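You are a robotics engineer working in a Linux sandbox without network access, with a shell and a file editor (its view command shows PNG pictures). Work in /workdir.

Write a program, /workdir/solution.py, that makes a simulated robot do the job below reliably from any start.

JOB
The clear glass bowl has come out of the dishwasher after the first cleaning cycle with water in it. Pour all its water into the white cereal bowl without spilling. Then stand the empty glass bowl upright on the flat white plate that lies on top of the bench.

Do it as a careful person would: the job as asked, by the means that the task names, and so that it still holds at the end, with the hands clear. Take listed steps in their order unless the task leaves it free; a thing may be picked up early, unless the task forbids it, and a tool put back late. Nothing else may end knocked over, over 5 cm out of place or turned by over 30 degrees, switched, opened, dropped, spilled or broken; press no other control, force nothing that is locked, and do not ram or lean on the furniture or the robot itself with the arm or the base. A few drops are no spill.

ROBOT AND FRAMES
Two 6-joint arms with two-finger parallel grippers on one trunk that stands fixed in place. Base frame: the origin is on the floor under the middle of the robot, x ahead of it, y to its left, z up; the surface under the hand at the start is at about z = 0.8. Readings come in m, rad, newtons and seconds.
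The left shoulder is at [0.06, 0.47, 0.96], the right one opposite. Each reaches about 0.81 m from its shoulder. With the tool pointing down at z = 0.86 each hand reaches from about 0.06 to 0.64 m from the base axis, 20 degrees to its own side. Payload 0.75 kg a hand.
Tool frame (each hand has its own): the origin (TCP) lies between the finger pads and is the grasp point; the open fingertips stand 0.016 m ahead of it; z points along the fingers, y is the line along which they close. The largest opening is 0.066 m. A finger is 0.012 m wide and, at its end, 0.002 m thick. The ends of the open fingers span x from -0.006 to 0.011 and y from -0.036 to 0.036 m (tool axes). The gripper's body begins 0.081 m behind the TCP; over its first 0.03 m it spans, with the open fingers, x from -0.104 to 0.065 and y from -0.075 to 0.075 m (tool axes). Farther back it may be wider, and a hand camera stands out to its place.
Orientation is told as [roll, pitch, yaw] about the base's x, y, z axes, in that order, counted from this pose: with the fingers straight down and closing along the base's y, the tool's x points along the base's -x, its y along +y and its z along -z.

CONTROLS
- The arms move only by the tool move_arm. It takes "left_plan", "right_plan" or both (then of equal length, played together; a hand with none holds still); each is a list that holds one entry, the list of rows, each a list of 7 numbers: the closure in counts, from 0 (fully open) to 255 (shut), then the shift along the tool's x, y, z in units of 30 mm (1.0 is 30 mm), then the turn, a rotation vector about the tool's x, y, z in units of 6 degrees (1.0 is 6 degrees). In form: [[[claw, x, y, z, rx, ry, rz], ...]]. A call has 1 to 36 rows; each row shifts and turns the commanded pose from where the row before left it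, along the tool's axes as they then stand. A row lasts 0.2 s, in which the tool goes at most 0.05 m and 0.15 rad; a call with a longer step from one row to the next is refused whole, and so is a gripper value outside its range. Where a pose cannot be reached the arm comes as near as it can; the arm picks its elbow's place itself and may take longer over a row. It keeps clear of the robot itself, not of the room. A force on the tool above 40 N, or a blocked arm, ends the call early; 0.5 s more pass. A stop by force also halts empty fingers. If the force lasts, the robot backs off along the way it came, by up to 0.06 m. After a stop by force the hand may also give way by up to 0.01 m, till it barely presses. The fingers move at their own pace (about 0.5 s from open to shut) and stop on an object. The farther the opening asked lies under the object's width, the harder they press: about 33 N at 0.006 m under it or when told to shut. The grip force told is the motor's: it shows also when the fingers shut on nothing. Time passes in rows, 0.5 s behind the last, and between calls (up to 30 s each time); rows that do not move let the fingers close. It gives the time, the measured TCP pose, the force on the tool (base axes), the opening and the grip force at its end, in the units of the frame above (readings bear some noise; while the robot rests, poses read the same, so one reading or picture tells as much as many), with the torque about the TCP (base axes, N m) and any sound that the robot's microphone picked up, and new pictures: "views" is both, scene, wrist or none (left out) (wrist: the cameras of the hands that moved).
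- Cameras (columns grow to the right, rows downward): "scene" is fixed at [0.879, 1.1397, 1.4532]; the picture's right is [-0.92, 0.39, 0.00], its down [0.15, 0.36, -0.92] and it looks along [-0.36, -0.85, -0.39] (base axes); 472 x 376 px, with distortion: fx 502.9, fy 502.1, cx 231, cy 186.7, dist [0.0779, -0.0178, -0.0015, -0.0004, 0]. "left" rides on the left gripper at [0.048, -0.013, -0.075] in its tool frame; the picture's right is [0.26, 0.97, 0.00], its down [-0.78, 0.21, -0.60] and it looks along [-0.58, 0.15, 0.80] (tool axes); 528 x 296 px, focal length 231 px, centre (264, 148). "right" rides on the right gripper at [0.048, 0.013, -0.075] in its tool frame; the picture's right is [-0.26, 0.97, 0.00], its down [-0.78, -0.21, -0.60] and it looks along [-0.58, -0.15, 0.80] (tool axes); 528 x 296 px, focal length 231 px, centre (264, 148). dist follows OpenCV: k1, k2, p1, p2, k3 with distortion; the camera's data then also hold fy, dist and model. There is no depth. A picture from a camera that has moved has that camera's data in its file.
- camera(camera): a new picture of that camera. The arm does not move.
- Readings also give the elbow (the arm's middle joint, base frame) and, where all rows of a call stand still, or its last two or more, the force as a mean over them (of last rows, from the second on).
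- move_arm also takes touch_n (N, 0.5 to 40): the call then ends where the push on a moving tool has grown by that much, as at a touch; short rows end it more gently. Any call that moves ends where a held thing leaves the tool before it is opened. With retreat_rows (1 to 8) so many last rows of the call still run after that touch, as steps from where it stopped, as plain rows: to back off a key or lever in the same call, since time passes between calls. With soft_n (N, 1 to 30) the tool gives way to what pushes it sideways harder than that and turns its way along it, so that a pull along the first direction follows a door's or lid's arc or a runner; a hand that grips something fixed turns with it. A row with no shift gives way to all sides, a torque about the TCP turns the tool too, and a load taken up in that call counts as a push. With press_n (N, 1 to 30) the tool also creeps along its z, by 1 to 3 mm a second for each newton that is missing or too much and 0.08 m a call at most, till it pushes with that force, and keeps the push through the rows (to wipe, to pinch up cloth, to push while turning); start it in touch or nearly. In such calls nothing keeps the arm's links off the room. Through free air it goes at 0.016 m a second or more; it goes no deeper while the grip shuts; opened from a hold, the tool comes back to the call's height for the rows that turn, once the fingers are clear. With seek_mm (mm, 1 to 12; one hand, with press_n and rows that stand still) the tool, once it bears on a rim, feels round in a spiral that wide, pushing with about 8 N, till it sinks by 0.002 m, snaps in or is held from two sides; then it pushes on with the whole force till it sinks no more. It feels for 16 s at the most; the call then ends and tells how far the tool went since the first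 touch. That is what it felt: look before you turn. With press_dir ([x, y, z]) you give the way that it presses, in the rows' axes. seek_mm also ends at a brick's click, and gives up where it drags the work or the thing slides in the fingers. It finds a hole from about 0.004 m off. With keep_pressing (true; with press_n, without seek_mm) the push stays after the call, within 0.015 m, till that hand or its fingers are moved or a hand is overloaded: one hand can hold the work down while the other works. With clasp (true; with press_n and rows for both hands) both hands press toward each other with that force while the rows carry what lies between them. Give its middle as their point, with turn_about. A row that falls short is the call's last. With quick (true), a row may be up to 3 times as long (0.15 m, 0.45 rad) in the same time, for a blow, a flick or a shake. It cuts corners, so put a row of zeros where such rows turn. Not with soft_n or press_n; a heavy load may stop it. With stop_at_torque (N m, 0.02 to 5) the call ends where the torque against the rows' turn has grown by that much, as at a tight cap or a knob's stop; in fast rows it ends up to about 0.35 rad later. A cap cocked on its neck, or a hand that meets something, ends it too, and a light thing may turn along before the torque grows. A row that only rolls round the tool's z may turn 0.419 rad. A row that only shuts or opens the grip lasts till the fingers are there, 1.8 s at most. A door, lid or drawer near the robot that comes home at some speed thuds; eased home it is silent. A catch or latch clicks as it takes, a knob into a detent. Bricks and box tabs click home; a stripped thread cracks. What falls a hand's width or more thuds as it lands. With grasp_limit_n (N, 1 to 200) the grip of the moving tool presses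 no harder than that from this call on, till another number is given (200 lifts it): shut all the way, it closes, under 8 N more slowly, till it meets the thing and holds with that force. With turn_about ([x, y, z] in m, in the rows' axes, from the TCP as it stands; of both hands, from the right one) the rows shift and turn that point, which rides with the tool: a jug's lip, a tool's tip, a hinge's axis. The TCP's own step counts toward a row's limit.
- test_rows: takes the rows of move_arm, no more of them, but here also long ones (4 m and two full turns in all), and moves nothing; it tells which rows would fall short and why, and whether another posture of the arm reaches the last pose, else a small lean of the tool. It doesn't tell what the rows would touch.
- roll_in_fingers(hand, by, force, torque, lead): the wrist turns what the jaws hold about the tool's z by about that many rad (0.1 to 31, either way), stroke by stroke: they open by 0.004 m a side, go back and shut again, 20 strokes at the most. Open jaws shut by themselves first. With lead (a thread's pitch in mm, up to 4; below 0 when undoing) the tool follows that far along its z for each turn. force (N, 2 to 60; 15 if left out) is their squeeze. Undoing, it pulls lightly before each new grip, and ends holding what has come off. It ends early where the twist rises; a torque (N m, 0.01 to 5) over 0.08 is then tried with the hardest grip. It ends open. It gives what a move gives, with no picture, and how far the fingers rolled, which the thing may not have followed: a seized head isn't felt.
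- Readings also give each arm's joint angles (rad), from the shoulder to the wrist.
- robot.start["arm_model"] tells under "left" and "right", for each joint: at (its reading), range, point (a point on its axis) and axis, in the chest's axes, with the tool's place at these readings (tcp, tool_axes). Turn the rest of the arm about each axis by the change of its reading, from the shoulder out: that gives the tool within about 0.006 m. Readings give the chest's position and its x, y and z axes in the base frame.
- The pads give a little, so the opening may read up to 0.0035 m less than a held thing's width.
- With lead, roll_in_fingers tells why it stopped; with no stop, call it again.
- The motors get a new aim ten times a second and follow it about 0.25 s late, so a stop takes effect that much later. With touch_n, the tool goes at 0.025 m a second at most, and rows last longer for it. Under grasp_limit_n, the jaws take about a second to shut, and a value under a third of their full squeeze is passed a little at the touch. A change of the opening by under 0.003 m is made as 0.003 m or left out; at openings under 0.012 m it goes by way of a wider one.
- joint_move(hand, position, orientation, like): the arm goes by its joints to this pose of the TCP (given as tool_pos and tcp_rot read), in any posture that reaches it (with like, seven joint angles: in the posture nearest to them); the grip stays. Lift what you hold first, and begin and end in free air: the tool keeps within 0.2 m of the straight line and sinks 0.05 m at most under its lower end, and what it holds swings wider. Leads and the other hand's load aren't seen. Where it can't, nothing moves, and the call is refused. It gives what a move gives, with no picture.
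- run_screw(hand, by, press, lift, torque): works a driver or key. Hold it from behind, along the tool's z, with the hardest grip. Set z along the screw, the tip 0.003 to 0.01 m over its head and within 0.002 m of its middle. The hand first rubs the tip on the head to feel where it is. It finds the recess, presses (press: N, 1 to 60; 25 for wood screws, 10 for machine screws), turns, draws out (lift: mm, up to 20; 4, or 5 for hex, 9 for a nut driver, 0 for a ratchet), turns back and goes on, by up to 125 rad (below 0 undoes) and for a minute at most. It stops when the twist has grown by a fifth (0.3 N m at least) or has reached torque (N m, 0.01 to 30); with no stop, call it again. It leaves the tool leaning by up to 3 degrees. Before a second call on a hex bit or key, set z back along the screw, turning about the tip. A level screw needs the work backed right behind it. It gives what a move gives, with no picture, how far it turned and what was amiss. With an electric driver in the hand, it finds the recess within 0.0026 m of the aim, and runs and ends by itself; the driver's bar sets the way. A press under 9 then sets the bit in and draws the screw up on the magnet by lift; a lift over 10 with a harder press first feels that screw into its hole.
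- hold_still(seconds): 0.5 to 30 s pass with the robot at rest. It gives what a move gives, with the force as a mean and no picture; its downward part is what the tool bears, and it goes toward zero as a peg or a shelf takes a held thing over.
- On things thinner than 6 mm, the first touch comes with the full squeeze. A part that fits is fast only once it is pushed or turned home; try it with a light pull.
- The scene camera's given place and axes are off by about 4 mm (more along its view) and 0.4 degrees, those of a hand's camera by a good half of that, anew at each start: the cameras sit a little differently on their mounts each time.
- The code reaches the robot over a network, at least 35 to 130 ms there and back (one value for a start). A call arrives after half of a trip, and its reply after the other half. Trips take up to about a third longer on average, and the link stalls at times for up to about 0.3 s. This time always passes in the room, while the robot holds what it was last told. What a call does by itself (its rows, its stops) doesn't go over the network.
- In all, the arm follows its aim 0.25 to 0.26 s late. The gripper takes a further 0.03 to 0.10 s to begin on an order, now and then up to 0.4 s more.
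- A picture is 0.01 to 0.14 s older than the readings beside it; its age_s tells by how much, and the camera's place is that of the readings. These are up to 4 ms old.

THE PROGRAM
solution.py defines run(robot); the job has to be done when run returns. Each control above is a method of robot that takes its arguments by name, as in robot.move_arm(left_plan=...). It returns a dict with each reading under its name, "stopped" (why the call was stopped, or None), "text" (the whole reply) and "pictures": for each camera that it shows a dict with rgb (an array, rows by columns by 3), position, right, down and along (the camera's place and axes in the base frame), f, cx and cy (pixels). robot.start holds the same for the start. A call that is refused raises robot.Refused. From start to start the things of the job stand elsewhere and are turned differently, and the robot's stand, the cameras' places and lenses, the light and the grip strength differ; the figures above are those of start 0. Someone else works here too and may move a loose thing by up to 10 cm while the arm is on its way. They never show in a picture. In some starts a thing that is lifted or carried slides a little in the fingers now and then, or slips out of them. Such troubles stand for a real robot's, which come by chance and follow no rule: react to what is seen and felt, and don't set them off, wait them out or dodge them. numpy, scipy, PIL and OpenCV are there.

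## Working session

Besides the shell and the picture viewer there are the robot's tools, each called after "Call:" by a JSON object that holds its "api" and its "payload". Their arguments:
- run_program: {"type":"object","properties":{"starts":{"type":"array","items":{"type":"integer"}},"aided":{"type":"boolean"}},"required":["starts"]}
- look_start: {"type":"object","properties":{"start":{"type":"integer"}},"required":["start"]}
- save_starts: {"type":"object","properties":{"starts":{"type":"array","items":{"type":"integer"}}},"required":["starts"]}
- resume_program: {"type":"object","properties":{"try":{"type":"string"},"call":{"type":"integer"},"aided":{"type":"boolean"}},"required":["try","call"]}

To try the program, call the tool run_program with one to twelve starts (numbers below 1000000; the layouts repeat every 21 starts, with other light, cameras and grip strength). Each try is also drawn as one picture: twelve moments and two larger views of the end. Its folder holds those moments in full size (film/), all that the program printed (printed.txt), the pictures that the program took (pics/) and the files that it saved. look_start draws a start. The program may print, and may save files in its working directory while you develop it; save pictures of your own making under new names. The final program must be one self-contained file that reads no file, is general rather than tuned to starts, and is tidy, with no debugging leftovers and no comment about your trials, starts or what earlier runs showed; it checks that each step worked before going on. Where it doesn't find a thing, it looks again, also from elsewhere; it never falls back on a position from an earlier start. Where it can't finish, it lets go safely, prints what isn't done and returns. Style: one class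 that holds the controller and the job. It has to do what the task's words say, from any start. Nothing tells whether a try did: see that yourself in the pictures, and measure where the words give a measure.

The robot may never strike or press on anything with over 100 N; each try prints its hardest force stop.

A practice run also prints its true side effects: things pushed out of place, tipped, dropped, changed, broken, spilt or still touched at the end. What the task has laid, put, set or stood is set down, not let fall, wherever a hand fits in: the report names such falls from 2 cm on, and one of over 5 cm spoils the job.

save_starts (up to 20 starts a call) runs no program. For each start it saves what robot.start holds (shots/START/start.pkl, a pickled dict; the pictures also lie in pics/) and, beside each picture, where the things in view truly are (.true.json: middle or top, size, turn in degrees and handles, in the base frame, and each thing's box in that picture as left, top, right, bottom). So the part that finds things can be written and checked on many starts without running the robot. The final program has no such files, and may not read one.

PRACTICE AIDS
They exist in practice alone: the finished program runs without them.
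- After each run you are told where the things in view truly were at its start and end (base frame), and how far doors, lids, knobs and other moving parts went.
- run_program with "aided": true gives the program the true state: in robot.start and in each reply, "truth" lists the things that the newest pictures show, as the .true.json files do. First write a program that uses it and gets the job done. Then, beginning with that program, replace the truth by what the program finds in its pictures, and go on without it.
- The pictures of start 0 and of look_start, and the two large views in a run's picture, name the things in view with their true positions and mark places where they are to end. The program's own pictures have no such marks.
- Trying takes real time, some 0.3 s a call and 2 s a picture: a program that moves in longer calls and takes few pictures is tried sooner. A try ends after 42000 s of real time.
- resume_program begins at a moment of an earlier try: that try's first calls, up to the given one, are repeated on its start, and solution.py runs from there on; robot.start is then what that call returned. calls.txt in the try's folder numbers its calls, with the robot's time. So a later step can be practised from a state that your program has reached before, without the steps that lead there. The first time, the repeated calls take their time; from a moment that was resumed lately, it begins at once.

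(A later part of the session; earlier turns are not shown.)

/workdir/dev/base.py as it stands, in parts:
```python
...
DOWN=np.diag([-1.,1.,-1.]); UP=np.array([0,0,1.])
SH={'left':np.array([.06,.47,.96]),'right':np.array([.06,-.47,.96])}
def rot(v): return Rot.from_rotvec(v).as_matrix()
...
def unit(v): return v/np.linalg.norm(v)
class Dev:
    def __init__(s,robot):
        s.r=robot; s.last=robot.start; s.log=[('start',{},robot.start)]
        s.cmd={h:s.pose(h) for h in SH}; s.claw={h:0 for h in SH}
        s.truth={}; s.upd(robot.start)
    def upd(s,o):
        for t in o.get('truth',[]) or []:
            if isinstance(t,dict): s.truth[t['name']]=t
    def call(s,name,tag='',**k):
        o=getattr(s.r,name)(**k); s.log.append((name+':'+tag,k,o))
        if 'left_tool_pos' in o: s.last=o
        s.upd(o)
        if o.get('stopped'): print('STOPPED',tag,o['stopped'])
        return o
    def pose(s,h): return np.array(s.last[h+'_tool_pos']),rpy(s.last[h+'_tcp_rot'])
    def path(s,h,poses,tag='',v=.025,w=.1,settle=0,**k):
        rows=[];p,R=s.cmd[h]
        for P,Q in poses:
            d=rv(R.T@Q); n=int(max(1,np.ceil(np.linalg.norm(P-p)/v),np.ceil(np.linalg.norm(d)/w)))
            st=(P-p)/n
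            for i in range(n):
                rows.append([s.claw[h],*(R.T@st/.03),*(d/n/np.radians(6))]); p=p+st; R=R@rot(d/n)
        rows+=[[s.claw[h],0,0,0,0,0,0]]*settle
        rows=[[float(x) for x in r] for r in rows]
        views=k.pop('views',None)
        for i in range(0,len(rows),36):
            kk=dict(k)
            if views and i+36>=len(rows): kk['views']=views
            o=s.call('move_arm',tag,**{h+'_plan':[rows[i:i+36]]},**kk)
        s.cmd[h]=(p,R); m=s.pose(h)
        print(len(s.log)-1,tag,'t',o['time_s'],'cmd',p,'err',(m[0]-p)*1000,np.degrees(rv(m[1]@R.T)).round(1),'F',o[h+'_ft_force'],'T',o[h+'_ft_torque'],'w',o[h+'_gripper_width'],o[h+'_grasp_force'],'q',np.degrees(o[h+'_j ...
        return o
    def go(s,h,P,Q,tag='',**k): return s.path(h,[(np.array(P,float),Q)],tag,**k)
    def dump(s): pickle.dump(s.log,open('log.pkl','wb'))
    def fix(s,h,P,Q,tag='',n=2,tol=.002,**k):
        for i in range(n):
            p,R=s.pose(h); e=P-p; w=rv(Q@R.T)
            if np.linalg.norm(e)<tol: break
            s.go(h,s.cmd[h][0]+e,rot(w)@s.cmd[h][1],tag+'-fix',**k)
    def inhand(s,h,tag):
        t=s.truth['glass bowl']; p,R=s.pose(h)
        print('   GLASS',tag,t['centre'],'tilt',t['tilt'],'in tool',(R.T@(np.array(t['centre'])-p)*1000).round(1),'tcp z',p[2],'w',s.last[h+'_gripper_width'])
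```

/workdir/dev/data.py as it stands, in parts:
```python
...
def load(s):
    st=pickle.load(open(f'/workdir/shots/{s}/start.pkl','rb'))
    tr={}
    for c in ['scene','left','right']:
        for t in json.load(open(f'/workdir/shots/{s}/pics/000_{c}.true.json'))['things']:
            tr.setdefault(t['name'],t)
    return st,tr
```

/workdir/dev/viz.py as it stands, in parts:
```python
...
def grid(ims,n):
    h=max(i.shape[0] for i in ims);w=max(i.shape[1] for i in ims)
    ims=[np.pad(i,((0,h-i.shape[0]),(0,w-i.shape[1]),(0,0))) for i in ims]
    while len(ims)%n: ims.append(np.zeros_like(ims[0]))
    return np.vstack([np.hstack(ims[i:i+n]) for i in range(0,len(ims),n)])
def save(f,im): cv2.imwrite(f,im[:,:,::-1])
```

Call:
{"api": "run_program", "payload": {"starts": [0,2,15,3], "aided": true}}

```text
start 0: the program ran to its end; ended at 69 s after 35 calls; force stops 0; side effects: none; picture: runs/004_start0/film.png
truly, at the start (base frame, m): glass bowl middle [0.366, 0.075, 0.84], turned 41.0 degrees; used cereal bowl middle [0.498, 0.305, 0.834], turned -93.0 degrees; side plate middle [0.507, -0.241, 0.81], turned -47.0 degrees
truly, at the end (base frame, m): glass bowl middle [0.374, 0.075, 0.84], turned 42.0 degrees; used cereal bowl middle [0.498, 0.305, 0.834], turned -93.0 degrees; side plate middle [0.507, -0.241, 0.81], turned -47.0 degrees; used mug middle [0.4, -0.468, 0.847], turned -90.0 degrees; left bench drawer middle [0.49, 0.332, 0.674], slid to 0.0 (shut 0.0, open 0.42)
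truly, parts that move: left bench drawer slides from 0 (shut) to 420 (open) mm: 0 at the start, 0 to 0 on the way, 0 at the end
.  16.   0. 111.  -0.  39.  90.]
24 up t 47.1 cmd [0.3034 0.1559 0.9494] err [  0.5928   0.8647 -12.4177] [1.3 1.  0.1] F [0.2, 0.1, -9.6] T [-0.21, -0.28, 0.01] w 0.0659 0.1 q [ 52.   4.   0. 110.   0.  53.  90.]
26 pre t 48.2 cmd [0.3083 0.156  0.9346] err [ 1.1045 -1.3263 -6.331 ] [ 0.9  0.7 -0.2] F [7.9, -13.6, -1.3] T [0.27, 0.16, -0.03] w 0.0659 0.0 q [ 52.   1.   0. 117.   0.  41.  89.]
27 at t 50.6 cmd [0.3315 0.1266 0.8419] err [-0.1321  2.4567  4.6874] [ 0.1  0.1 -0.1] F [-6.3, 9.7, 4.0] T [0.32, 0.3, 0.0] w 0.0659 0.0 q [ 51.  16.   0. 116.   0.  26.  89.]
28 -fix t 51.4 cmd [0.3317 0.1242 0.8372] err [-0.4642  2.2134  4.7747] [ 0.1  0.2 -0. ] F [-6.7, 10.4, 3.5] T [0.26, 0.31, 0.04] w 0.0659 0.0 q [ 52.  17.   0. 116.   0.  25.  90.]
29 shut t 53.0 cmd [0.3317 0.1242 0.8372] err [-0.3642  1.5134  3.0747] [0.2 0.3 0.2] F [-5.0, 7.6, 2.7] T [0.11, 0.1, 0.07] w 0.0042 32.3 q [ 52.  17.   0. 116.   0.  25.  90.]
   GLASS shut 0.04 22 [0.372, 0.078, 0.841] tilt 2 in tool [ -2.  -58.5  22.5] tcp z 0.8403 w 0.0042
30 lift t 55.4 cmd [0.3317 0.1242 0.8972] err [ -3.7642   5.2134 -20.0253] [2.3 2.  0.1] F [0.8, -0.5, -15.7] T [-0.16, -0.02, 0.04] w 0.0042 32.5 q [ 52.  13.   0. 113.   0.  36.  90.]
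   GLASS lift [0.369, 0.082, 0.876] tilt 1 in tool [ -2.7 -58.8  21.6] tcp z 0.8772 w 0.0042
31 lift2 t 57.6 cmd [0.3317 0.1242 0.9472] err [ -2.6642   3.5134 -20.4253] [2.3 2.  0.1] F [2.3, 0.6, -14.9] T [-0.12, -0.02, 0.01] w 0.0042 33.6 q [ 52.   8.   0. 108.   0.  45.  90.]
   GLASS lift2 [0.369, 0.081, 0.925] tilt 1 in tool [ -2.2 -57.5  21.7] tcp z 0.9268 w 0.0042
32 carry t 62.2 cmd [0.3317 0.1242 0.9472] err [-1.5642  2.3134 -3.4253] [0.5 0.6 0.1] F [-9.2, 13.0, -6.6] T [-0.18, 0.0, 0.03] w 0.0042 33.2 q [ 52.   6.   0. 108.   0.  45.  90.]
   GLASS carry [0.371, 0.08, 0.945] tilt 2 in tool [ -3.1 -58.   21.4] tcp z 0.9438 w 0.0042
33 lower t 65.8 cmd [0.3317 0.1242 0.8372] err [0.7358 0.3134 2.8747] [0.2 0.1 0.2] F [0.6, -1.1, 6.0] T [0.59, 0.25, 0.03] w 0.0042 32.7 q [ 52.  17.   0. 116.  -0.  25.  91.]
   GLASS lower [0.373, 0.077, 0.841] tilt 3 in tool [ -2.1 -58.3  22.4] tcp z 0.8401 w 0.0042
34 open t 67.4 cmd [0.3317 0.1242 0.8372] err [ 1.5358 -0.6866  2.9747] [-0.1 -0.1  0.3] F [1.0, -0.7, 4.1] T [0.3, 0.29, 0.06] w 0.0659 0.1 q [ 52.  17.   0. 116.  -0.  25.  91.]
35 up t 69.0 cmd [0.3084 0.1536 0.9299] err [ 2.2724 -3.3696 -7.8437] [0.3 0.4 0.3] F [8.9, -11.4, -3.7] T [-0.31, -0.15, 0.01] w 0.0659 0.0 q [ 52.   3.   0. 117.  -0.  39.  91.]

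start 2: the program ran to its end; ended at 70 s after 35 calls; force stops 0; side effects: none; picture: runs/004_start2/film.png
truly, at the start (base frame, m): glass bowl middle [0.368, 0.112, 0.84], turned 35.0 degrees; used cereal bowl middle [0.335, 0.342, 0.834], turned -108.0 degrees; side plate middle [0.434, -0.139, 0.81], turned -108.0 degrees; used mug middle [0.35, -0.518, 0.847], turned -90.0 degrees; measuring cup middle [0.574, 0.507, 0.828], turned -125.0 degrees
truly, at the end (base frame, m): glass bowl middle [0.388, 0.118, 0.84], turned 49.0 degrees; used cereal bowl middle [0.335, 0.342, 0.834], turned -108.0 degrees; side plate middle [0.434, -0.139, 0.81], turned -108.0 degrees; used mug middle [0.35, -0.518, 0.847], turned -90.0 degrees; toothbrush middle [0.735, 0.2, 0.808], turned -85.0 degrees; measuring cup middle [0.574, 0.507, 0.828], turned -125.0 degrees
 37.  90.]
24 up t 47.8 cmd [0.3077 0.1893 0.9501] err [ -2.2545   3.6226 -11.4177] [1.4 1.  0. ] F [1.3, -0.2, -9.5] T [-0.33, -0.15, 0.02] w 0.0658 0.1 q [ 49.  -1.   0. 116.  -0.  53.  90.]
26 pre t 48.9 cmd [0.3108 0.1963 0.9346] err [-0.6909 -0.7382 -6.131 ] [ 1.4  0.7 -0.3] F [9.7, -11.8, -1.2] T [0.21, 0.18, -0.03] w 0.0658 0.1 q [ 48.  -4.   0. 123.  -1.  40.  90.]
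27 at t 51.3 cmd [0.3361 0.1687 0.8419] err [-1.8004  3.1794  0.9874] [0.5 0.1 0.1] F [-7.2, 9.8, 4.3] T [0.28, 0.24, -0.02] w 0.0658 0.1 q [ 47.  12.   0. 123.  -1.  23.  91.]
28 -fix t 52.2 cmd [0.3379 0.1655 0.8409] err [-2.1008  2.4587  0.6747] [ 0.5 -0.3  0.1] F [-7.9, 8.4, 4.7] T [0.34, 0.22, -0.04] w 0.0658 0.2 q [ 48.  12.   0. 123.  -1.  23.  91.]
29 shut t 53.9 cmd [0.3379 0.1655 0.8409] err [-2.0008  1.9587 -1.6253] [ 0.5  0.1 -0. ] F [-7.8, 8.6, -0.4] T [-0.01, -0.28, 0.04] w 0.0038 31.0 q [ 48.  13.   0. 123.   0.  22.  90.]
   GLASS shut 0.04 22 [0.384, 0.123, 0.842] tilt 3 in tool [ -5.6 -61.5  22. ] tcp z 0.8393 w 0.0038
30 lift t 56.3 cmd [0.3379 0.1655 0.9009] err [ -4.0008   5.7587 -20.2253] [ 2.5  2.  -0.2] F [0.1, -0.8, -17.2] T [-0.04, -0.04, 0.03] w 0.0038 31.0 q [ 47.   8.   0. 119.   1.  34.  89.]
   GLASS lift [0.381, 0.127, 0.88] tilt 2 in tool [ -5.2 -60.6  21.8] tcp z 0.8807 w 0.0038
31 lift2 t 58.5 cmd [0.3379 0.1655 0.9509] err [ -3.3008   3.7587 -21.6253] [ 2.4  2.1 -0.2] F [0.3, -2.5, -16.1] T [-0.12, -0.01, 0.01] w 0.0038 30.8 q [ 47.   3.   0. 114.   1.  43.  89.]
   GLASS lift2 [0.383, 0.125, 0.929] tilt 2 in tool [ -6.1 -61.6  21.7] tcp z 0.9293 w 0.0038
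32 carry t 63.3 cmd [0.3379 0.1655 0.9509] err [-1.9008  5.3587 -3.9253] [0.8 0.5 0. ] F [-11.1, 11.0, -7.7] T [-0.14, 0.0, 0.03] w 0.0038 31.1 q [ 47.   0.   0. 115.   1.  43.  89.]
   GLASS carry [0.384, 0.127, 0.949] tilt 3 in tool [ -5.8 -61.   21.9] tcp z 0.947 w 0.0038
33 lower t 66.9 cmd [0.3379 0.1655 0.8409] err [ 1.8992 -0.4413  0.9747] [0.3 0.1 0.1] F [1.8, -1.8, 3.4] T [0.53, 0.43, -0.05] w 0.0038 31.2 q [ 47.  13.   0. 122.   0.  23.  89.]
   GLASS lower [0.388, 0.121, 0.844] tilt 3 in tool [ -5.7 -61.1  22.5] tcp z 0.8419 w 0.0038
34 open t 68.5 cmd [0.3379 0.1655 0.8409] err [ 1.6992 -1.4413  0.8747] [ 0.2 -0.  -0.2] F [0.8, -1.4, 3.5] T [0.3, 0.25, -0.07] w 0.0658 0.0 q [ 47.  13.   0. 122.   1.  23.  89.]
35 up t 70.0 cmd [0.3126 0.1932 0.9336] err [  1.8087   0.7412 -10.2437] [1.1 0.6 0. ] F [5.5, -3.4, -6.9] T [-0.27, -0.11, 0.02] w 0.0658 0.0 q [ 47.  -3.   0. 123.  -1.  39.  90.]

start 15: the program ran to its end; ended at 71 s after 35 calls; force stops 0; side effects: none; picture: runs/004_start15/film.png
truly, at the start (base frame, m): glass bowl middle [0.387, 0.106, 0.84], turned -35.0 degrees; used cereal bowl middle [0.368, 0.337, 0.834], turned -8.0 degrees; side plate middle [0.42, -0.248, 0.81], turned -155.0 degrees
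truly, at the end (base frame, m): glass bowl middle [0.4, 0.081, 0.84], turned -40.0 degrees; used cereal bowl middle [0.368, 0.337, 0.834], turned -8.0 degrees; side plate middle [0.42, -0.248, 0.81], turned -155.0 degrees; used mug middle [0.35, -0.568, 0.847], turned -90.0 degrees; toothbrush middle [0.735, 0.15, 0.808], turned -85.0 degrees
0. 112.   0.  39.  90.]
24 up t 48.6 cmd [0.3232 0.1752 0.9485] err [  0.3046   1.1403 -13.2177] [ 1.1  1.3 -0.1] F [-0.4, -0.1, -9.8] T [-0.26, -0.09, 0.02] w 0.0659 0.0 q [ 48.   4.   0. 111.   0.  53.  90.]
26 pre t 49.7 cmd [0.324  0.1724 0.9346] err [ 2.414  -0.7158 -7.331 ] [1.  1.2 0.2] F [12.1, -12.3, -1.5] T [0.17, 0.19, 0.05] w 0.0659 0.1 q [ 48.   1.   0. 117.   0.  41.  90.]
27 at t 52.0 cmd [0.3488 0.1444 0.8419] err [-0.7455  1.7076  2.8874] [0.  0.2 0.1] F [-9.5, 9.8, 2.8] T [0.24, 0.27, 0.03] w 0.0659 0.0 q [ 48.  16.   0. 117.   0.  26.  90.]
28 -fix t 52.8 cmd [0.3496 0.1427 0.839 ] err [-0.3909  2.2152  2.7747] [0.1 0.2 0.3] F [-8.5, 11.2, 3.1] T [0.22, 0.29, 0.0] w 0.0659 0.1 q [ 48.  16.   0. 117.   0.  25.  90.]
29 shut t 54.4 cmd [0.3496 0.1427 0.839 ] err [-0.5909  2.5152 -0.6253] [0.3 0.6 0.3] F [-5.7, 8.1, 0.5] T [0.18, 0.31, 0.06] w 0.0055 33.0 q [ 48.  17.   0. 117.   0.  25.  90.]
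   GLASS shut 0.04 22 [0.39, 0.09, 0.844] tilt 5 in tool [  6.1 -65.8  19.9] tcp z 0.8384 w 0.0055
30 lift t 56.7 cmd [0.3496 0.1427 0.899 ] err [ -3.4909   5.6152 -17.2253] [1.8 1.8 0.3] F [1.3, 0.1, -12.7] T [0.0, 0.04, 0.0] w 0.0055 33.1 q [ 48.  12.   0. 114.   0.  36.  90.]
   GLASS lift [0.391, 0.091, 0.881] tilt 5 in tool [  4.6 -68.2  25.1] tcp z 0.8818 w 0.0055
31 lift2 t 58.9 cmd [0.3496 0.1427 0.949 ] err [ -2.3909   4.9152 -21.5253] [2.3 2.2 0.4] F [0.7, -0.8, -15.3] T [-0.01, -0.01, 0.02] w 0.0055 33.1 q [ 48.   8.   0. 109.   0.  45.  90.]
   GLASS lift2 [0.393, 0.091, 0.926] tilt 5 in tool [  3.6 -68.3  25.1] tcp z 0.9275 w 0.0055
32 carry t 63.5 cmd [0.3496 0.1427 0.949 ] err [-2.6909  3.4152 -3.7253] [0.4 0.5 0.2] F [-12.2, 11.9, -6.3] T [-0.01, -0.06, 0.02] w 0.0055 33.6 q [ 48.   5.   0. 109.   0.  45.  90.]
   GLASS carry [0.392, 0.09, 0.947] tilt 7 in tool [  3.5 -67.5  24.7] tcp z 0.9453 w 0.0055
33 lower t 67.0 cmd [0.3496 0.1427 0.839 ] err [ 1.5091 -1.6848  3.0747] [-0.3  0.1  0.1] F [1.0, -1.2, 8.1] T [0.27, 0.45, 0.06] w 0.0055 32.7 q [ 48.  17.   0. 116.   0.  25.  90.]
   GLASS lower [0.395, 0.084, 0.844] tilt 8 in tool [  4.9 -67.1  25.5] tcp z 0.8421 w 0.0055
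34 open t 69.4 cmd [0.3496 0.1427 0.839 ] err [ 1.4091 -1.8848  2.9747] [-0.5  0.3  0.4] F [-1.3, 0.5, -0.6] T [-0.09, -0.17, 0.02] w 0.0657 0.0 q [ 48.  17.   0. 116.   1.  25.  89.]
35 up t 71.0 cmd [0.3247 0.1707 0.9317] err [ 1.4685  0.8918 -8.8437] [ 0.5  0.4 -0.3] F [7.8, -10.9, -4.2] T [-0.14, -0.25, -0.01] w 0.0657 0.0 q [ 48.   1.   0. 118.   1.  39.  89.]

start 3: the program ran to its end; ended at 72 s after 36 calls; force stops 0; side effects: something was spilt; picture: runs/004_start3/film.png
truly, at the start (base frame, m): glass bowl middle [0.48, 0.085, 0.84], turned -90.0 degrees; used cereal bowl middle [0.444, 0.328, 0.834], turned 97.0 degrees; side plate middle [0.493, -0.17, 0.81], turned 109.0 degrees
truly, at the end (base frame, m): glass bowl middle [0.456, 0.106, 0.84], turned -81.0 degrees; used cereal bowl middle [0.444, 0.33, 0.834], turned 96.0 degrees; side plate middle [0.493, -0.17, 0.81], turned 109.0 degrees; left bench drawer middle [0.49, 0.282, 0.674], slid to 0.0 (shut 0.0, open 0.42); used mug middle [0.4, -0.518, 0.847], turned -90.0 degrees; measuring cup middle [0.624, 0.507, 0.828], turned -125.0 degrees
truly, parts that move: left bench drawer slides from 0 (shut) to 420 (open) mm: 0 at the start, 0 to 0 on the way, 0 at the end
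   0.  52.  90.]
26 pre t 49.8 cmd [0.3388 0.2134 0.9346] err [-40.1088  37.9308   0.069 ] [0.1 0.3 0.1] F [9.0, -11.0, -1.1] T [0.22, 0.12, -0.08] w 0.066 0.1 q [ 42. -14.   0. 133.   0.  39.  90.]
27 at t 52.1 cmd [0.3664 0.188  0.8419] err [-40.871   40.5006   5.7874] [-0.5 -0.3  0.1] F [-8.5, 9.8, 3.2] T [0.2, 0.24, 0.0] w 0.066 0.0 q [ 42.   4.   0. 134.   1.  20.  89.]
28 -fix t 53.4 cmd [0.4072 0.1475 0.8361] err [-39.5421  41.9012   6.5747] [-0.5 -0.5  0.3] F [-12.4, 9.1, 2.4] T [-0.23, -0.29, 0.03] w 0.0657 0.0 q [ 42.  13.   0. 121.   0.  23.  90.]
29 -fix t 54.1 cmd [0.4059 0.1461 0.8353] err [-38.7131  41.9018   7.0621] [-0.6 -0.6  0.4] F [-9.1, 11.1, 2.2] T [-0.11, 0.0, 0.1] w 0.0657 0.0 q [ 43.  14.   0. 121.   0.  23.  90.]
30 shut t 55.7 cmd [0.4059 0.1461 0.8353] err [-38.8131  40.6018   6.8621] [-0.6 -0.6  0.3] F [-9.8, 9.2, 1.6] T [-0.19, -0.15, 0.01] w 0.0 17.8 q [ 43.  14.   0. 121.   0.  23.  90.]
   GLASS shut 0.04 22 [0.454, 0.108, 0.84] tilt 0 in tool [  -0.9 -107.7   46.3] tcp z 0.8422 w 0.0
31 lift t 58.0 cmd [0.4059 0.1461 0.8953] err [-42.0131  42.1018  -7.8379] [0.8 0.8 0.3] F [-0.1, 0.4, -11.4] T [-0.21, -0.24, -0.02] w 0.0 17.5 q [ 43.   8.   0. 117.  -0.  34.  90.]
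   GLASS lift [0.454, 0.108, 0.84] tilt 0 in tool [ -1.9 -96.7  86.3] tcp z 0.8875 w 0.0
32 lift2 t 60.2 cmd [0.4059 0.1461 0.9453] err [-42.4131  42.5018  -9.3379] [0.9 0.8 0.3] F [0.2, -0.7, -9.8] T [-0.17, -0.29, -0.01] w 0.0 16.8 q [ 43.   3.   0. 113.  -0.  44.  90.]
   GLASS lift2 [0.454, 0.108, 0.84] tilt 0 in tool [ -1.8 -80.8 131.8] tcp z 0.936 w 0.0
33 carry t 64.8 cmd [0.4059 0.1461 0.9453] err [-41.3131  40.6018   4.2621] [-0.6 -0.3  0.2] F [-11.6, 10.5, -3.6] T [-0.21, -0.25, -0.03] w 0.0 17.4 q [ 43.   2.   0. 113.   0.  44.  90.]
   GLASS carry [0.454, 0.108, 0.84] tilt 0 in tool [ -3.1 -69.6 146.1] tcp z 0.9496 w 0.0
34 lower t 68.3 cmd [0.4059 0.1461 0.8353] err [-38.0131  35.9018  11.0621] [-1.  -0.7  0.3] F [3.5, -1.6, 6.6] T [0.2, 0.34, 0.05] w 0.0 17.0 q [ 43.  14.   0. 120.   0.  24.  90.]
   GLASS lower [0.454, 0.108, 0.84] tilt 0 in tool [  -3.9 -102.4   49.4] tcp z 0.8464 w 0.0
35 open t 70.3 cmd [0.4059 0.1461 0.8353] err [-38.1131  36.7018  10.9621] [-0.9 -0.8  0.5] F [2.2, -1.1, 0.7] T [0.24, 0.21, -0.01] w 0.0657 0.0 q [ 43.  14.   0. 120.  -0.  24.  91.]
36 up t 71.9 cmd [0.3784 0.1715 0.9281] err [-39.2509  38.7321  -2.2563] [0.1 0.4 0.2] F [10.8, -7.6, -3.5] T [-0.23, -0.18, 0.01] w 0.066 0.2 q [ 43.  -2.   0. 122.   0.  38.  90.]
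```

```bash
cd /workdir/runs; for s in 0 2 15 3; do echo == $s; grep -E "GLASS|STOP" 004_start$s/printed.txt | head -16 | cut -c9-200; done; cd ../dev; python3 -c "
import pickle
L=pickle.load(open('../runs/004_start3/log.pkl','rb'))
for i,(n,k,o) in enumerate(L[:27]):
    ex=[l for l in o['text'].split('\n') if not l.startswith(('left_','right_','chest','time','left joints','right joints'))]
    if ex: print(i,n,ex)
"
```

```text
== 0
 shut 0.03 18 [0.365, 0.077, 0.84] tilt 1 in tool [ -0.7 -59.6  29.3] tcp z 0.8493 w 0.0045
 lift [0.358, 0.086, 0.868] tilt 3 in tool [ -1.1 -59.2  29.2] tcp z 0.8818 w 0.0045
 lift2 [0.36, 0.084, 0.918] tilt 3 in tool [ -1.4 -59.5  29.2] tcp z 0.9317 w 0.0045
 carry [0.363, 0.083, 0.939] tilt 1 in tool [ -1.5 -59.6  29.1] tcp z 0.9498 w 0.0045
 lower [0.366, 0.078, 0.84] tilt 0 in tool [ -1.3 -59.5  28.9] tcp z 0.8494 w 0.0045
 shut 0.02 14 [0.364, 0.079, 0.84] tilt 1 in tool [  1.5 -62.6  35.5] tcp z 0.8591 w 0.0038
 lift [0.36, 0.086, 0.872] tilt 5 in tool [ -1.4 -62.2  40.9] tcp z 0.9 w 0.0032
 lift2 [0.36, 0.086, 0.913] tilt 5 in tool [ -1.4 -62.4  40.5] tcp z 0.9418 w 0.0032
 carry [0.361, 0.086, 0.934] tilt 5 in tool [ -1.6 -62.1  40.4] tcp z 0.9599 w 0.0032
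 lower [0.366, 0.078, 0.843] tilt 5 in tool [  0.6 -62.6  39.6] tcp z 0.8657 w 0.0032
 shut 0.04 22 [0.372, 0.078, 0.841] tilt 2 in tool [ -2.  -58.5  22.5] tcp z 0.8403 w 0.0042
 lift [0.369, 0.082, 0.876] tilt 1 in tool [ -2.7 -58.8  21.6] tcp z 0.8772 w 0.0042
 lift2 [0.369, 0.081, 0.925] tilt 1 in tool [ -2.2 -57.5  21.7] tcp z 0.9268 w 0.0042
 carry [0.371, 0.08, 0.945] tilt 2 in tool [ -3.1 -58.   21.4] tcp z 0.9438 w 0.0042
 lower [0.373, 0.077, 0.841] tilt 3 in tool [ -2.1 -58.3  22.4] tcp z 0.8401 w 0.0042
== 2
 shut 0.03 18 [0.373, 0.114, 0.841] tilt 2 in tool [ -7.  -63.3  29.5] tcp z 0.8495 w 0.0053
 lift [0.368, 0.12, 0.874] tilt 3 in tool [ -7.6 -63.3  29.6] tcp z 0.8866 w 0.0053
 lift2 [0.369, 0.12, 0.924] tilt 3 in tool [ -8.5 -62.7  29.3] tcp z 0.9366 w 0.0053
 carry [0.371, 0.12, 0.943] tilt 1 in tool [ -8.1 -62.9  29.3] tcp z 0.9528 w 0.0053
 lower [0.373, 0.116, 0.84] tilt 1 in tool [ -7.5 -63.1  30.1] tcp z 0.8495 w 0.0053
 shut 0.02 14 [0.377, 0.12, 0.84] tilt 1 in tool [ -6.9 -64.2  34.3] tcp z 0.8578 w 0.0035
 lift [0.372, 0.129, 0.868] tilt 7 in tool [ -8.1 -62.9  38.6] tcp z 0.8945 w 0.0038
 lift2 [0.373, 0.129, 0.916] tilt 7 in tool [ -8.2 -62.8  38.9] tcp z 0.9429 w 0.0038
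 carry [0.372, 0.128, 0.934] tilt 5 in tool [ -7.7 -62.5  39.1] tcp z 0.9583 w 0.0038
 lower [0.378, 0.123, 0.84] tilt 0 in tool [ -7.5 -64.5  35. ] tcp z 0.8586 w 0.0035
 shut 0.04 22 [0.384, 0.123, 0.842] tilt 3 in tool [ -5.6 -61.5  22. ] tcp z 0.8393 w 0.0038
 lift [0.381, 0.127, 0.88] tilt 2 in tool [ -5.2 -60.6  21.8] tcp z 0.8807 w 0.0038
 lift2 [0.383, 0.125, 0.929] tilt 2 in tool [ -6.1 -61.6  21.7] tcp z 0.9293 w 0.0038
 carry [0.384, 0.127, 0.949] tilt 3 in tool [ -5.8 -61.   21.9] tcp z 0.947 w 0.0038
 lower [0.388, 0.121, 0.844] tilt 3 in tool [ -5.7 -61.1  22.5] tcp z 0.8419 w 0.0038
== 15
 shut 0.03 18 [0.386, 0.1, 0.842] tilt 4 in tool [  5.9 -68.1  26.9] tcp z 0.8472 w 0.0052
 lift [0.382, 0.109, 0.876] tilt 2 in tool [  3.3 -68.2  26.4] tcp z 0.8849 w 0.005
 lift2 [0.384, 0.107, 0.925] tilt 3 in tool [  3.5 -68.8  26.4] tcp z 0.9337 w 0.005
 carry [0.385, 0.107, 0.944] tilt 4 in tool [  2.  -68.2  27. ] tcp z 0.9504 w 0.0043
 lower [0.387, 0.102, 0.842] tilt 4 in tool [  3.3 -67.   26.8] tcp z 0.8477 w 0.0043
 shut 0.02 14 [0.39, 0.1, 0.841] tilt 2 in tool [  1.8 -69.6  31.2] tcp z 0.8555 w 0.0042
 lift [0.385, 0.106, 0.874] tilt 1 in tool [  1.7 -70.1  31.4] tcp z 0.8926 w 0.0043
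 lift2 [0.387, 0.105, 0.923] tilt 1 in tool [  1.1 -70.   31.4] tcp z 0.9417 w 0.0043
 carry [0.387, 0.103, 0.944] tilt 2 in tool [  1.5 -70.6  30.7] tcp z 0.9589 w 0.0043
 lower [0.388, 0.099, 0.841] tilt 2 in tool [  2.9 -69.4  31.5] tcp z 0.8558 w 0.0043
 shut 0.04 22 [0.39, 0.09, 0.844] tilt 5 in tool [  6.1 -65.8  19.9] tcp z 0.8384 w 0.0055
 lift [0.391, 0.091, 0.881] tilt 5 in tool [  4.6 -68.2  25.1] tcp z 0.8818 w 0.0055
 lift2 [0.393, 0.091, 0.926] tilt 5 in tool [  3.6 -68.3  25.1] tcp z 0.9275 w 0.0055
 carry [0.392, 0.09, 0.947] tilt 7 in tool [  3.5 -67.5  24.7] tcp z 0.9453 w 0.0055
 lower [0.395, 0.084, 0.844] tilt 8 in tool [  4.9 -67.1  25.5] tcp z 0.8421 w 0.0055
== 3
 shut 0.03 18 [0.482, 0.082, 0.84] tilt 1 in tool [  1.2 -63.9  29.7] tcp z 0.8487 w 0.0056
 lift [0.479, 0.088, 0.866] tilt 3 in tool [ -1.1 -63.7  30.5] tcp z 0.8797 w 0.0053
 lift2 [0.468, 0.097, 0.853] tilt 30 in tool [  0.4 -27.   94.4] tcp z 0.9368 w 0.0033
carry stopped in row 14 (left hand): the held thing left the tool; the commanded pose is now the measured one
 carry [0.363, 0.191, 0.84] tilt 0 in tool [  3.   72.8 102. ] tcp z 0.9598 w 0.0
 lower [0.363, 0.191, 0.84] tilt 0 in tool [ 2.6 45.6  3.6] tcp z 0.8585 w 0.0
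 shut 0.02 14 [0.409, 0.149, 0.84] tilt 0 in tool [   0.3 -110.4   47.1] tcp z 0.859 w 0.0
 lift [0.409, 0.149, 0.84] tilt 0 in tool [   0.8 -105.2   91. ] tcp z 0.907 w 0.0
 lift2 [0.409, 0.149, 0.84] tilt 0 in tool [  0.7 -92.8 139.2] tcp z 0.9564 w 0.0
 carry [0.409, 0.149, 0.84] tilt 0 in tool [  1.  -86.5 153.5] tcp z 0.9682 w 0.0
 lower [0.409, 0.149, 0.84] tilt 0 in tool [  -0.1 -104.1   51.4] tcp z 0.8635 w 0.0
 shut 0.04 22 [0.454, 0.108, 0.84] tilt 0 in tool [  -0.9 -107.7   46.3] tcp z 0.8422 w 0.0
 lift [0.454, 0.108, 0.84] tilt 0 in tool [ -1.9 -96.7  86.3] tcp z 0.8875 w 0.0
 lift2 [0.454, 0.108, 0.84] tilt 0 in tool [ -1.8 -80.8 131.8] tcp z 0.936 w 0.0
 carry [0.454, 0.108, 0.84] tilt 0 in tool [ -3.1 -69.6 146.1] tcp z 0.9496 w 0.0
 lower [0.454, 0.108, 0.84] tilt 0 in tool [  -3.9 -102.4   49.4] tcp z 0.8464 w 0.0
2 camera: ['taken']
9 move_arm:carry ['stopped in row 14 (left hand): the held thing left the tool; the commanded pose is now the measured one']
13 camera: ['taken']
25 camera: ['taken']
```

```bash
cd /workdir/dev; sed -n 1,16p ../runs/004_start3/printed.txt | cut -c1-200; python3 -c "
from viz import *
import pickle
L=pickle.load(open('../runs/004_start3/log.pkl','rb'))
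ims=[o['pictures']['left']['rgb'] for n,k,o in L[1:] if 'left' in o.get('pictures',{})][:6]
save('o.png',grid(ims,3))
"
```

```text
1 park t 3.0 cmd [ 0.3  -0.35  1.1 ] err [ 1.4  1.1 -1.6] [ 0.2  1.  -0.1] F [11.0, 6.8, 8.6] T [-0.25, 0.35, -0.07] w 0.066 0.0 q [ 26. -16.   0. 100.   1.  97.  26.]
3 pre t 5.4 cmd [0.4096 0.1496 0.9361] err [ 0.6285 -2.9594  9.7366] [-0.8 -0.5 -0.4] F [3.0, -2.7, 6.5] T [0.13, 0.25, 0.01] w 0.066 0.1 q [43. 14.  0. 96.  1. 51. 89.]
4 at t 7.5 cmd [0.4301 0.1308 0.8505] err [-2.1729  0.9335  3.0317] [-0.2  0.2  0.1] F [-13.0, 10.7, 1.9] T [0.22, 0.22, 0.02] w 0.066 0.0 q [43. 26.  0. 96.  1. 40. 90.]
5 -fix t 8.3 cmd [0.4322 0.1298 0.8474] err [-1.1459  0.167   2.9634] [-0.2  0.2  0. ] F [-13.2, 12.0, 0.9] T [-0.15, -0.09, 0.02] w 0.066 0.1 q [43. 27.  0. 96.  0. 40. 90.]
6 shut t 9.8 cmd [0.4322 0.1298 0.8474] err [-0.9459  0.267   1.2634] [-0.   0.4  0.1] F [-9.0, 9.5, 0.9] T [-0.14, -0.06, 0.04] w 0.0056 22.0 q [42. 27.  0. 96.  0. 40. 90.]
   GLASS shut 0.03 18 [0.482, 0.082, 0.84] tilt 1 in tool [  1.2 -63.9  29.7] tcp z 0.8487 w 0.0056
7 lift t 12.0 cmd [0.4322 0.1298 0.9074] err [ -5.0459   4.167  -27.7366] [2.3 2.9 0.1] F [-1.2, 0.5, -15.0] T [-0.05, -0.04, 0.04] w 0.0053 22.2 q [42. 25.  0. 92.  0. 49. 90.]
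   GLASS lift [0.479, 0.088, 0.866] tilt 3 in tool [ -1.1 -63.7  30.5] tcp z 0.8797 w 0.0053
8 lift2 t 14.0 cmd [0.4322 0.1298 0.9574] err [ -1.7459   2.067  -20.6366] [1.5 2.1 0.1] F [-0.6, 0.7, -10.5] T [-0.13, -0.19, 0.04] w 0.0033 21.9 q [42. 21.  0. 87.  0. 57. 90.]
   GLASS lift2 [0.468, 0.097, 0.853] tilt 30 in tool [  0.4 -27.   94.4] tcp z 0.9368 w 0.0033
STOPPED carry stopped in row 14 (left hand): the held thing left the tool; the commanded pose is now the measured one
9 carry t 17.6 cmd [0.4322 0.1298 0.9574] err [-40.3459  38.467    2.3634] [-0.5 -0.2  0. ] F [6.3, -5.0, 3.2] T [0.16, 0.33, 0.0] w 0.0 15.1 q [ 42.   8.   0. 101.   0.  52.  90.]
   GLASS carry [0.363, 0.191, 0.84] tilt 0 in tool [  3.   72.8 102. ] tcp z 0.9598 w 0.0
10 lower t 21.2 cmd [0.4322 0.1298 0.8474] err [-36.6459  34.867   11.0634] [-1.1 -0.8  0.1] F [1.7, -2.8, 6.3] T [0.22, 0.25, 0.01] w 0.0 15.0 q [ 42.  18.   0. 109.   0.  34.  90.]
   GLASS lower [0.363, 0.191, 0.84] tilt 0 in tool [ 2.6 45.6  3.6] tcp z 0.8585 w 0.0
11 open t 23.6 cmd [0.4322 0.1298 0.8474] err [-36.7459  35.267   10.6634] [-1.  -0.8  0.1] F [3.2, -2.3, 1.4] T [0.2, 0.3, 0.0] w 0.066 0.1 q [ 42.  18.   0. 109.   0.  33.  90.]
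```

View /workdir/dev/o.png

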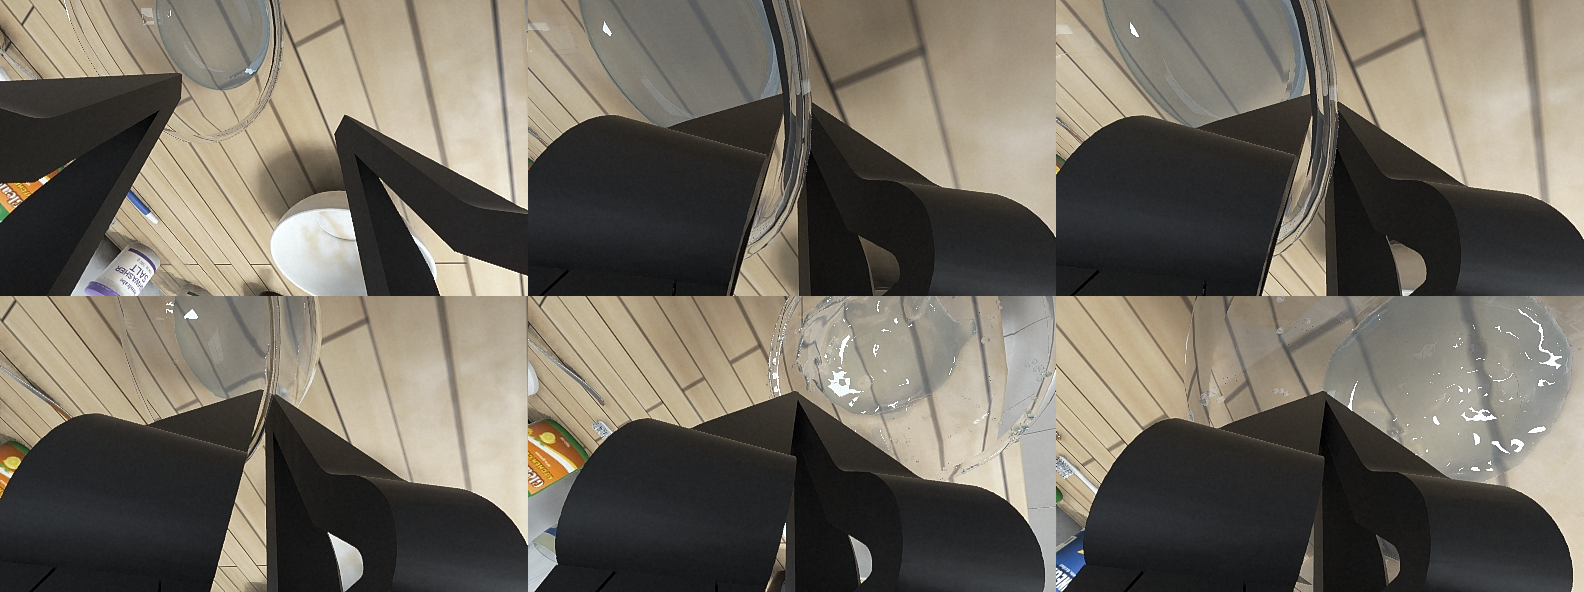

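```bash
cd /workdir; python3 - <<'E'
s=open('dev/base.py').read()
s=s.replace("class Dev:","_f=open('out.txt','w')\ndef print(*a): _f.write(' '.join(str(x) for x in a)+'\\n'); _f.flush()\nclass Dev:")
s=s.replace("        s.cmd[h]=(p,R); m=s.pose(h)\n","        s.cmd[h]=(p,R); m=s.pose(h)\n        if o.get('stopped'): s.cmd[h]=m\n")
s=s.replace("            o=s.call('move_arm',tag,**{h+'_plan':[rows[i:i+36]]},**kk)\n","            o=s.call('move_arm',tag,**{h+'_plan':[rows[i:i+36]]},**kk)\n            if o.get('stopped'): break\n")
s=s.replace("'tilt',t['tilt'],","'tilt',t.get('tilt'),").replace("'w',s.last[h+'_gripper_width'])","'w',s.last[h+'_gripper_width'],s.last[h+'_grasp_force'],'t',s.last['time_s'])")
open('dev/base.py','w').write(s)
E
cat dev/base.py > solution.py; cat >> solution.py <<'E'
def run(robot):
    d=Dev(robot)
    try:
        h='left'
        d.go('right',[.3,-.35,1.1],DOWN,'park')
        for depth,lean in [(.040,22),(.030,20)]:
            g=np.array(d.truth['glass bowl']['centre'])
            u=g-SH[h];u[2]=0;u=unit(u)   # inward at the near rim
            y=-u; z=-UP; x=np.cross(y,z); R0=np.stack([x,y,z],1)
            R=rot(np.cross(z,u)*np.radians(lean))@R0
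            rim=np.array([g[0],g[1],.879])-u*.079
            d.go(h,rim-R[:,2]*.06,R,'pre')
            g2=np.array(d.truth['glass bowl']['centre'])
            if np.linalg.norm(g2-g)>.01: print('GLASS MOVED',g,g2); continue
            P=rim+R[:,2]*depth
            d.go(h,P,R,'at',v=.012); d.fix(h,P,R)
            d.claw[h]=255
            d.go(h,*d.cmd[h],'shut',settle=2); d.inhand(h,f'shut {depth} {lean}')
            p,Q=d.cmd[h]
            ok=True
            for t in [UP*.04,UP*.06,UP*.08,UP*.10,UP*.12,UP*.12-u*.05,UP*.12-u*.1,UP*.14-u*.1,UP*.14-u*.05,UP*.12,UP*.06]:
                o=d.go(h,p+t,Q,'lift',v=.008); d.inhand(h,'lift')
                if o['stopped']: ok=False; break
            if not ok: break
            d.go(h,p+UP*.0,Q,'lower',v=.008,settle=1); d.inhand(h,'lower')
            d.claw[h]=0
            d.go(h,*d.cmd[h],'open',settle=2)
            d.go(h,d.cmd[h][0]-R[:,2]*.1,R,'up')
    finally:
        d.dump()
E
```

```text
(no output)
```

Call:
{"api": "run_program", "payload": {"starts": [3,8,9,13,17,19,24,45], "aided": true}}

```text
start 3: the program ran to its end; ended at 63 s after 37 calls; force stops 0; side effects: none; picture: runs/005_start3/film.png
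truly, at the start (base frame, m): glass bowl middle [0.48, 0.085, 0.84], turned -90.0 degrees; used cereal bowl middle [0.444, 0.328, 0.834], turned 97.0 degrees; side plate middle [0.493, -0.17, 0.81], turned 109.0 degrees
truly, at the end (base frame, m): glass bowl middle [0.486, 0.074, 0.84], turned -93.0 degrees; used cereal bowl middle [0.444, 0.328, 0.834], turned 97.0 degrees; side plate middle [0.493, -0.17, 0.81], turned 109.0 degrees; left bench drawer middle [0.49, 0.282, 0.674], slid to 0.0 (shut 0.0, open 0.42); used mug middle [0.4, -0.518, 0.847], turned -90.0 degrees; toothbrush middle [0.785, 0.2, 0.808], turned -85.0 degrees; spoon middle [0.765, 0.0, 0.809], turned -82.0 degrees
truly, parts that move: left bench drawer slides from 0 (shut) to 420 (open) mm: 0 at the start, 0 to 0 on the way, 0 at the end

start 8: the program ran to its end; ended at 64 s after 37 calls; force stops 0; side effects: spilled 29 ml or g; something was spilt; picture: runs/005_start8/film.png
truly, at the start (base frame, m): glass bowl middle [0.446, 0.052, 0.84], turned 141.0 degrees; used cereal bowl middle [0.432, 0.318, 0.834], turned 126.0 degrees; side plate middle [0.451, -0.278, 0.81], turned -156.0 degrees
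truly, at the end (base frame, m): glass bowl middle [0.505, -0.001, 0.84], turned 145.0 degrees; used cereal bowl middle [0.432, 0.318, 0.834], turned 126.0 degrees; side plate middle [0.451, -0.278, 0.81], turned -156.0 degrees; used mug middle [0.4, -0.518, 0.847], turned -90.0 degrees; left bench drawer middle [0.49, 0.282, 0.674], slid to 0.0 (shut 0.0, open 0.42); spoon middle [0.765, 0.0, 0.809], turned -82.0 degrees; toothbrush middle [0.785, 0.2, 0.808], turned -85.0 degrees
truly, parts that move: left bench drawer slides from 0 (shut) to 420 (open) mm: 0 at the start, 0 to 0 on the way, 0 at the end

start 9: the program ran to its end; ended at 62 s after 37 calls; force stops 0; side effects: none; picture: runs/005_start9/film.png
truly, at the start (base frame, m): glass bowl middle [0.43, 0.031, 0.84], turned -90.0 degrees; used cereal bowl middle [0.459, 0.235, 0.834], turned -136.0 degrees; side plate middle [0.405, -0.268, 0.81], turned -180.0 degrees; used mug middle [0.35, -0.468, 0.847], turned -90.0 degrees
truly, at the end (base frame, m): glass bowl middle [0.437, 0.02, 0.84], turned -90.0 degrees; used cereal bowl middle [0.459, 0.235, 0.834], turned -136.0 degrees; side plate middle [0.405, -0.268, 0.81], turned -180.0 degrees; used mug middle [0.35, -0.468, 0.847], turned -90.0 degrees; left bench drawer middle [0.44, 0.332, 0.674], slid to 0.0 (shut 0.0, open 0.42); spoon middle [0.715, 0.05, 0.809], turned -82.0 degrees; toothbrush middle [0.735, 0.25, 0.808], turned -85.0 degrees; right bench drawer middle [0.44, -0.313, 0.674], slid to 0.0 (shut 0.0, open 0.42)
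truly, parts that move: right bench drawer slides from 0 (shut) to 420 (open) mm: 0 at the start, 0 to 0 on the way, 0 at the end; left bench drawer slides from 0 (shut) to 420 (open) mm: 0 at the start, 0 to 0 on the way, 0 at the end

start 13: the program ran to its end; ended at 63 s after 37 calls; force stops 0; side effects: none; picture: runs/005_start13/film.png
truly, at the start (base frame, m): glass bowl middle [0.486, 0.07, 0.84], turned 157.0 degrees; used cereal bowl middle [0.466, 0.298, 0.834], turned 174.0 degrees; side plate middle [0.429, -0.297, 0.81], turned -143.0 degrees
truly, at the end (base frame, m): glass bowl middle [0.496, 0.043, 0.84], turned 146.0 degrees; used cereal bowl middle [0.466, 0.298, 0.834], turned 174.0 degrees; side plate middle [0.429, -0.297, 0.81], turned -143.0 degrees; used mug middle [0.4, -0.518, 0.847], turned -90.0 degrees; left bench drawer middle [0.49, 0.282, 0.674], slid to 0.0 (shut 0.0, open 0.42); toothbrush middle [0.785, 0.2, 0.808], turned -85.0 degrees; spoon middle [0.765, 0.0, 0.809], turned -82.0 degrees
truly, parts that move: left bench drawer slides from 0 (shut) to 420 (open) mm: 0 at the start, 0 to 0 on the way, 0 at the end

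start 17: the program ran to its end; ended at 64 s after 37 calls; force stops 0; side effects: none; picture: runs/005_start17/film.png
truly, at the start (base frame, m): glass bowl middle [0.414, 0.006, 0.84], turned 170.0 degrees; used cereal bowl middle [0.347, 0.22, 0.834], turned -53.0 degrees; side plate middle [0.434, -0.305, 0.81], turned 95.0 degrees
truly, at the end (base frame, m): glass bowl middle [0.428, -0.006, 0.84], turned 174.0 degrees; used cereal bowl middle [0.347, 0.22, 0.834], turned -53.0 degrees; side plate middle [0.434, -0.305, 0.81], turned 95.0 degrees; used mug middle [0.35, -0.518, 0.847], turned -90.0 degrees; left bench drawer middle [0.441, 0.282, 0.674], slid to 0.0 (shut 0.0, open 0.42); spoon middle [0.715, 0.0, 0.809], turned -82.0 degrees; toothbrush middle [0.735, 0.2, 0.808], turned -85.0 degrees
truly, parts that move: left bench drawer slides from 0 (shut) to 420 (open) mm: 0 at the start, 0 to 0 on the way, 0 at the end; right bench drawer slides from 0 (shut) to 420 (open) mm: 0 at the start, 0 to 0 on the way, 0 at the end

start 19: the program ran to its end; ended at 61 s after 37 calls; force stops 0; side effects: none; picture: runs/005_start19/film.png
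truly, at the start (base frame, m): glass bowl middle [0.323, -0.024, 0.84], turned -146.0 degrees; used cereal bowl middle [0.425, 0.214, 0.834], turned 41.0 degrees; side plate middle [0.367, -0.339, 0.81], turned 93.0 degrees; used mug middle [0.35, -0.518, 0.847], turned -90.0 degrees
truly, at the end (base frame, m): glass bowl middle [0.319, -0.03, 0.84], turned -153.0 degrees; used cereal bowl middle [0.425, 0.214, 0.834], turned 41.0 degrees; side plate middle [0.367, -0.339, 0.81], turned 93.0 degrees; used mug middle [0.35, -0.518, 0.847], turned -90.0 degrees; left bench drawer middle [0.441, 0.282, 0.674], slid to 0.0 (shut 0.0, open 0.42)
truly, parts that move: right bench drawer slides from 0 (shut) to 420 (open) mm: 0 at the start, 0 to 0 on the way, 0 at the end; left bench drawer slides from 0 (shut) to 420 (open) mm: 0 at the start, 0 to 0 on the way, 0 at the end

start 24: the program ran to its end; ended at 66 s after 37 calls; force stops 0; side effects: none; picture: runs/005_start24/film.png
truly, at the start (base frame, m): glass bowl middle [0.48, 0.085, 0.84], turned -90.0 degrees; used cereal bowl middle [0.444, 0.328, 0.834], turned 97.0 degrees; side plate middle [0.493, -0.17, 0.81], turned 109.0 degrees
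truly, at the end (base frame, m): glass bowl middle [0.501, 0.062, 0.84], turned -91.0 degrees; used cereal bowl middle [0.444, 0.328, 0.834], turned 97.0 degrees; side plate middle [0.493, -0.17, 0.81], turned 109.0 degrees; left bench drawer middle [0.491, 0.282, 0.674], slid to 0.0 (shut 0.0, open 0.42); used mug middle [0.4, -0.518, 0.847], turned -90.0 degrees; toothbrush middle [0.785, 0.2, 0.808], turned -85.0 degrees; spoon middle [0.765, 0.0, 0.809], turned -82.0 degrees
truly, parts that move: left bench drawer slides from 0 (shut) to 420 (open) mm: 0 at the start, 0 to 0 on the way, 0 at the end

start 45: the program ran to its end; ended at 64 s after 37 calls; force stops 0; side effects: none; picture: runs/005_start45/film.png
truly, at the start (base frame, m): glass bowl middle [0.48, 0.085, 0.84], turned -90.0 degrees; used cereal bowl middle [0.444, 0.328, 0.834], turned 97.0 degrees; side plate middle [0.493, -0.17, 0.81], turned 109.0 degrees
truly, at the end (base frame, m): glass bowl middle [0.485, 0.077, 0.84], turned -92.0 degrees; used cereal bowl middle [0.444, 0.328, 0.834], turned 97.0 degrees; side plate middle [0.493, -0.17, 0.81], turned 109.0 degrees; left bench drawer middle [0.49, 0.282, 0.674], slid to 0.0 (shut 0.0, open 0.42); used mug middle [0.4, -0.518, 0.847], turned -90.0 degrees; toothbrush middle [0.785, 0.2, 0.808], turned -85.0 degrees; spoon middle [0.765, 0.0, 0.809], turned -82.0 degrees
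truly, parts that move: left bench drawer slides from 0 (shut) to 420 (open) mm: 0 at the start, 0 to 0 on the way, 0 at the end
```

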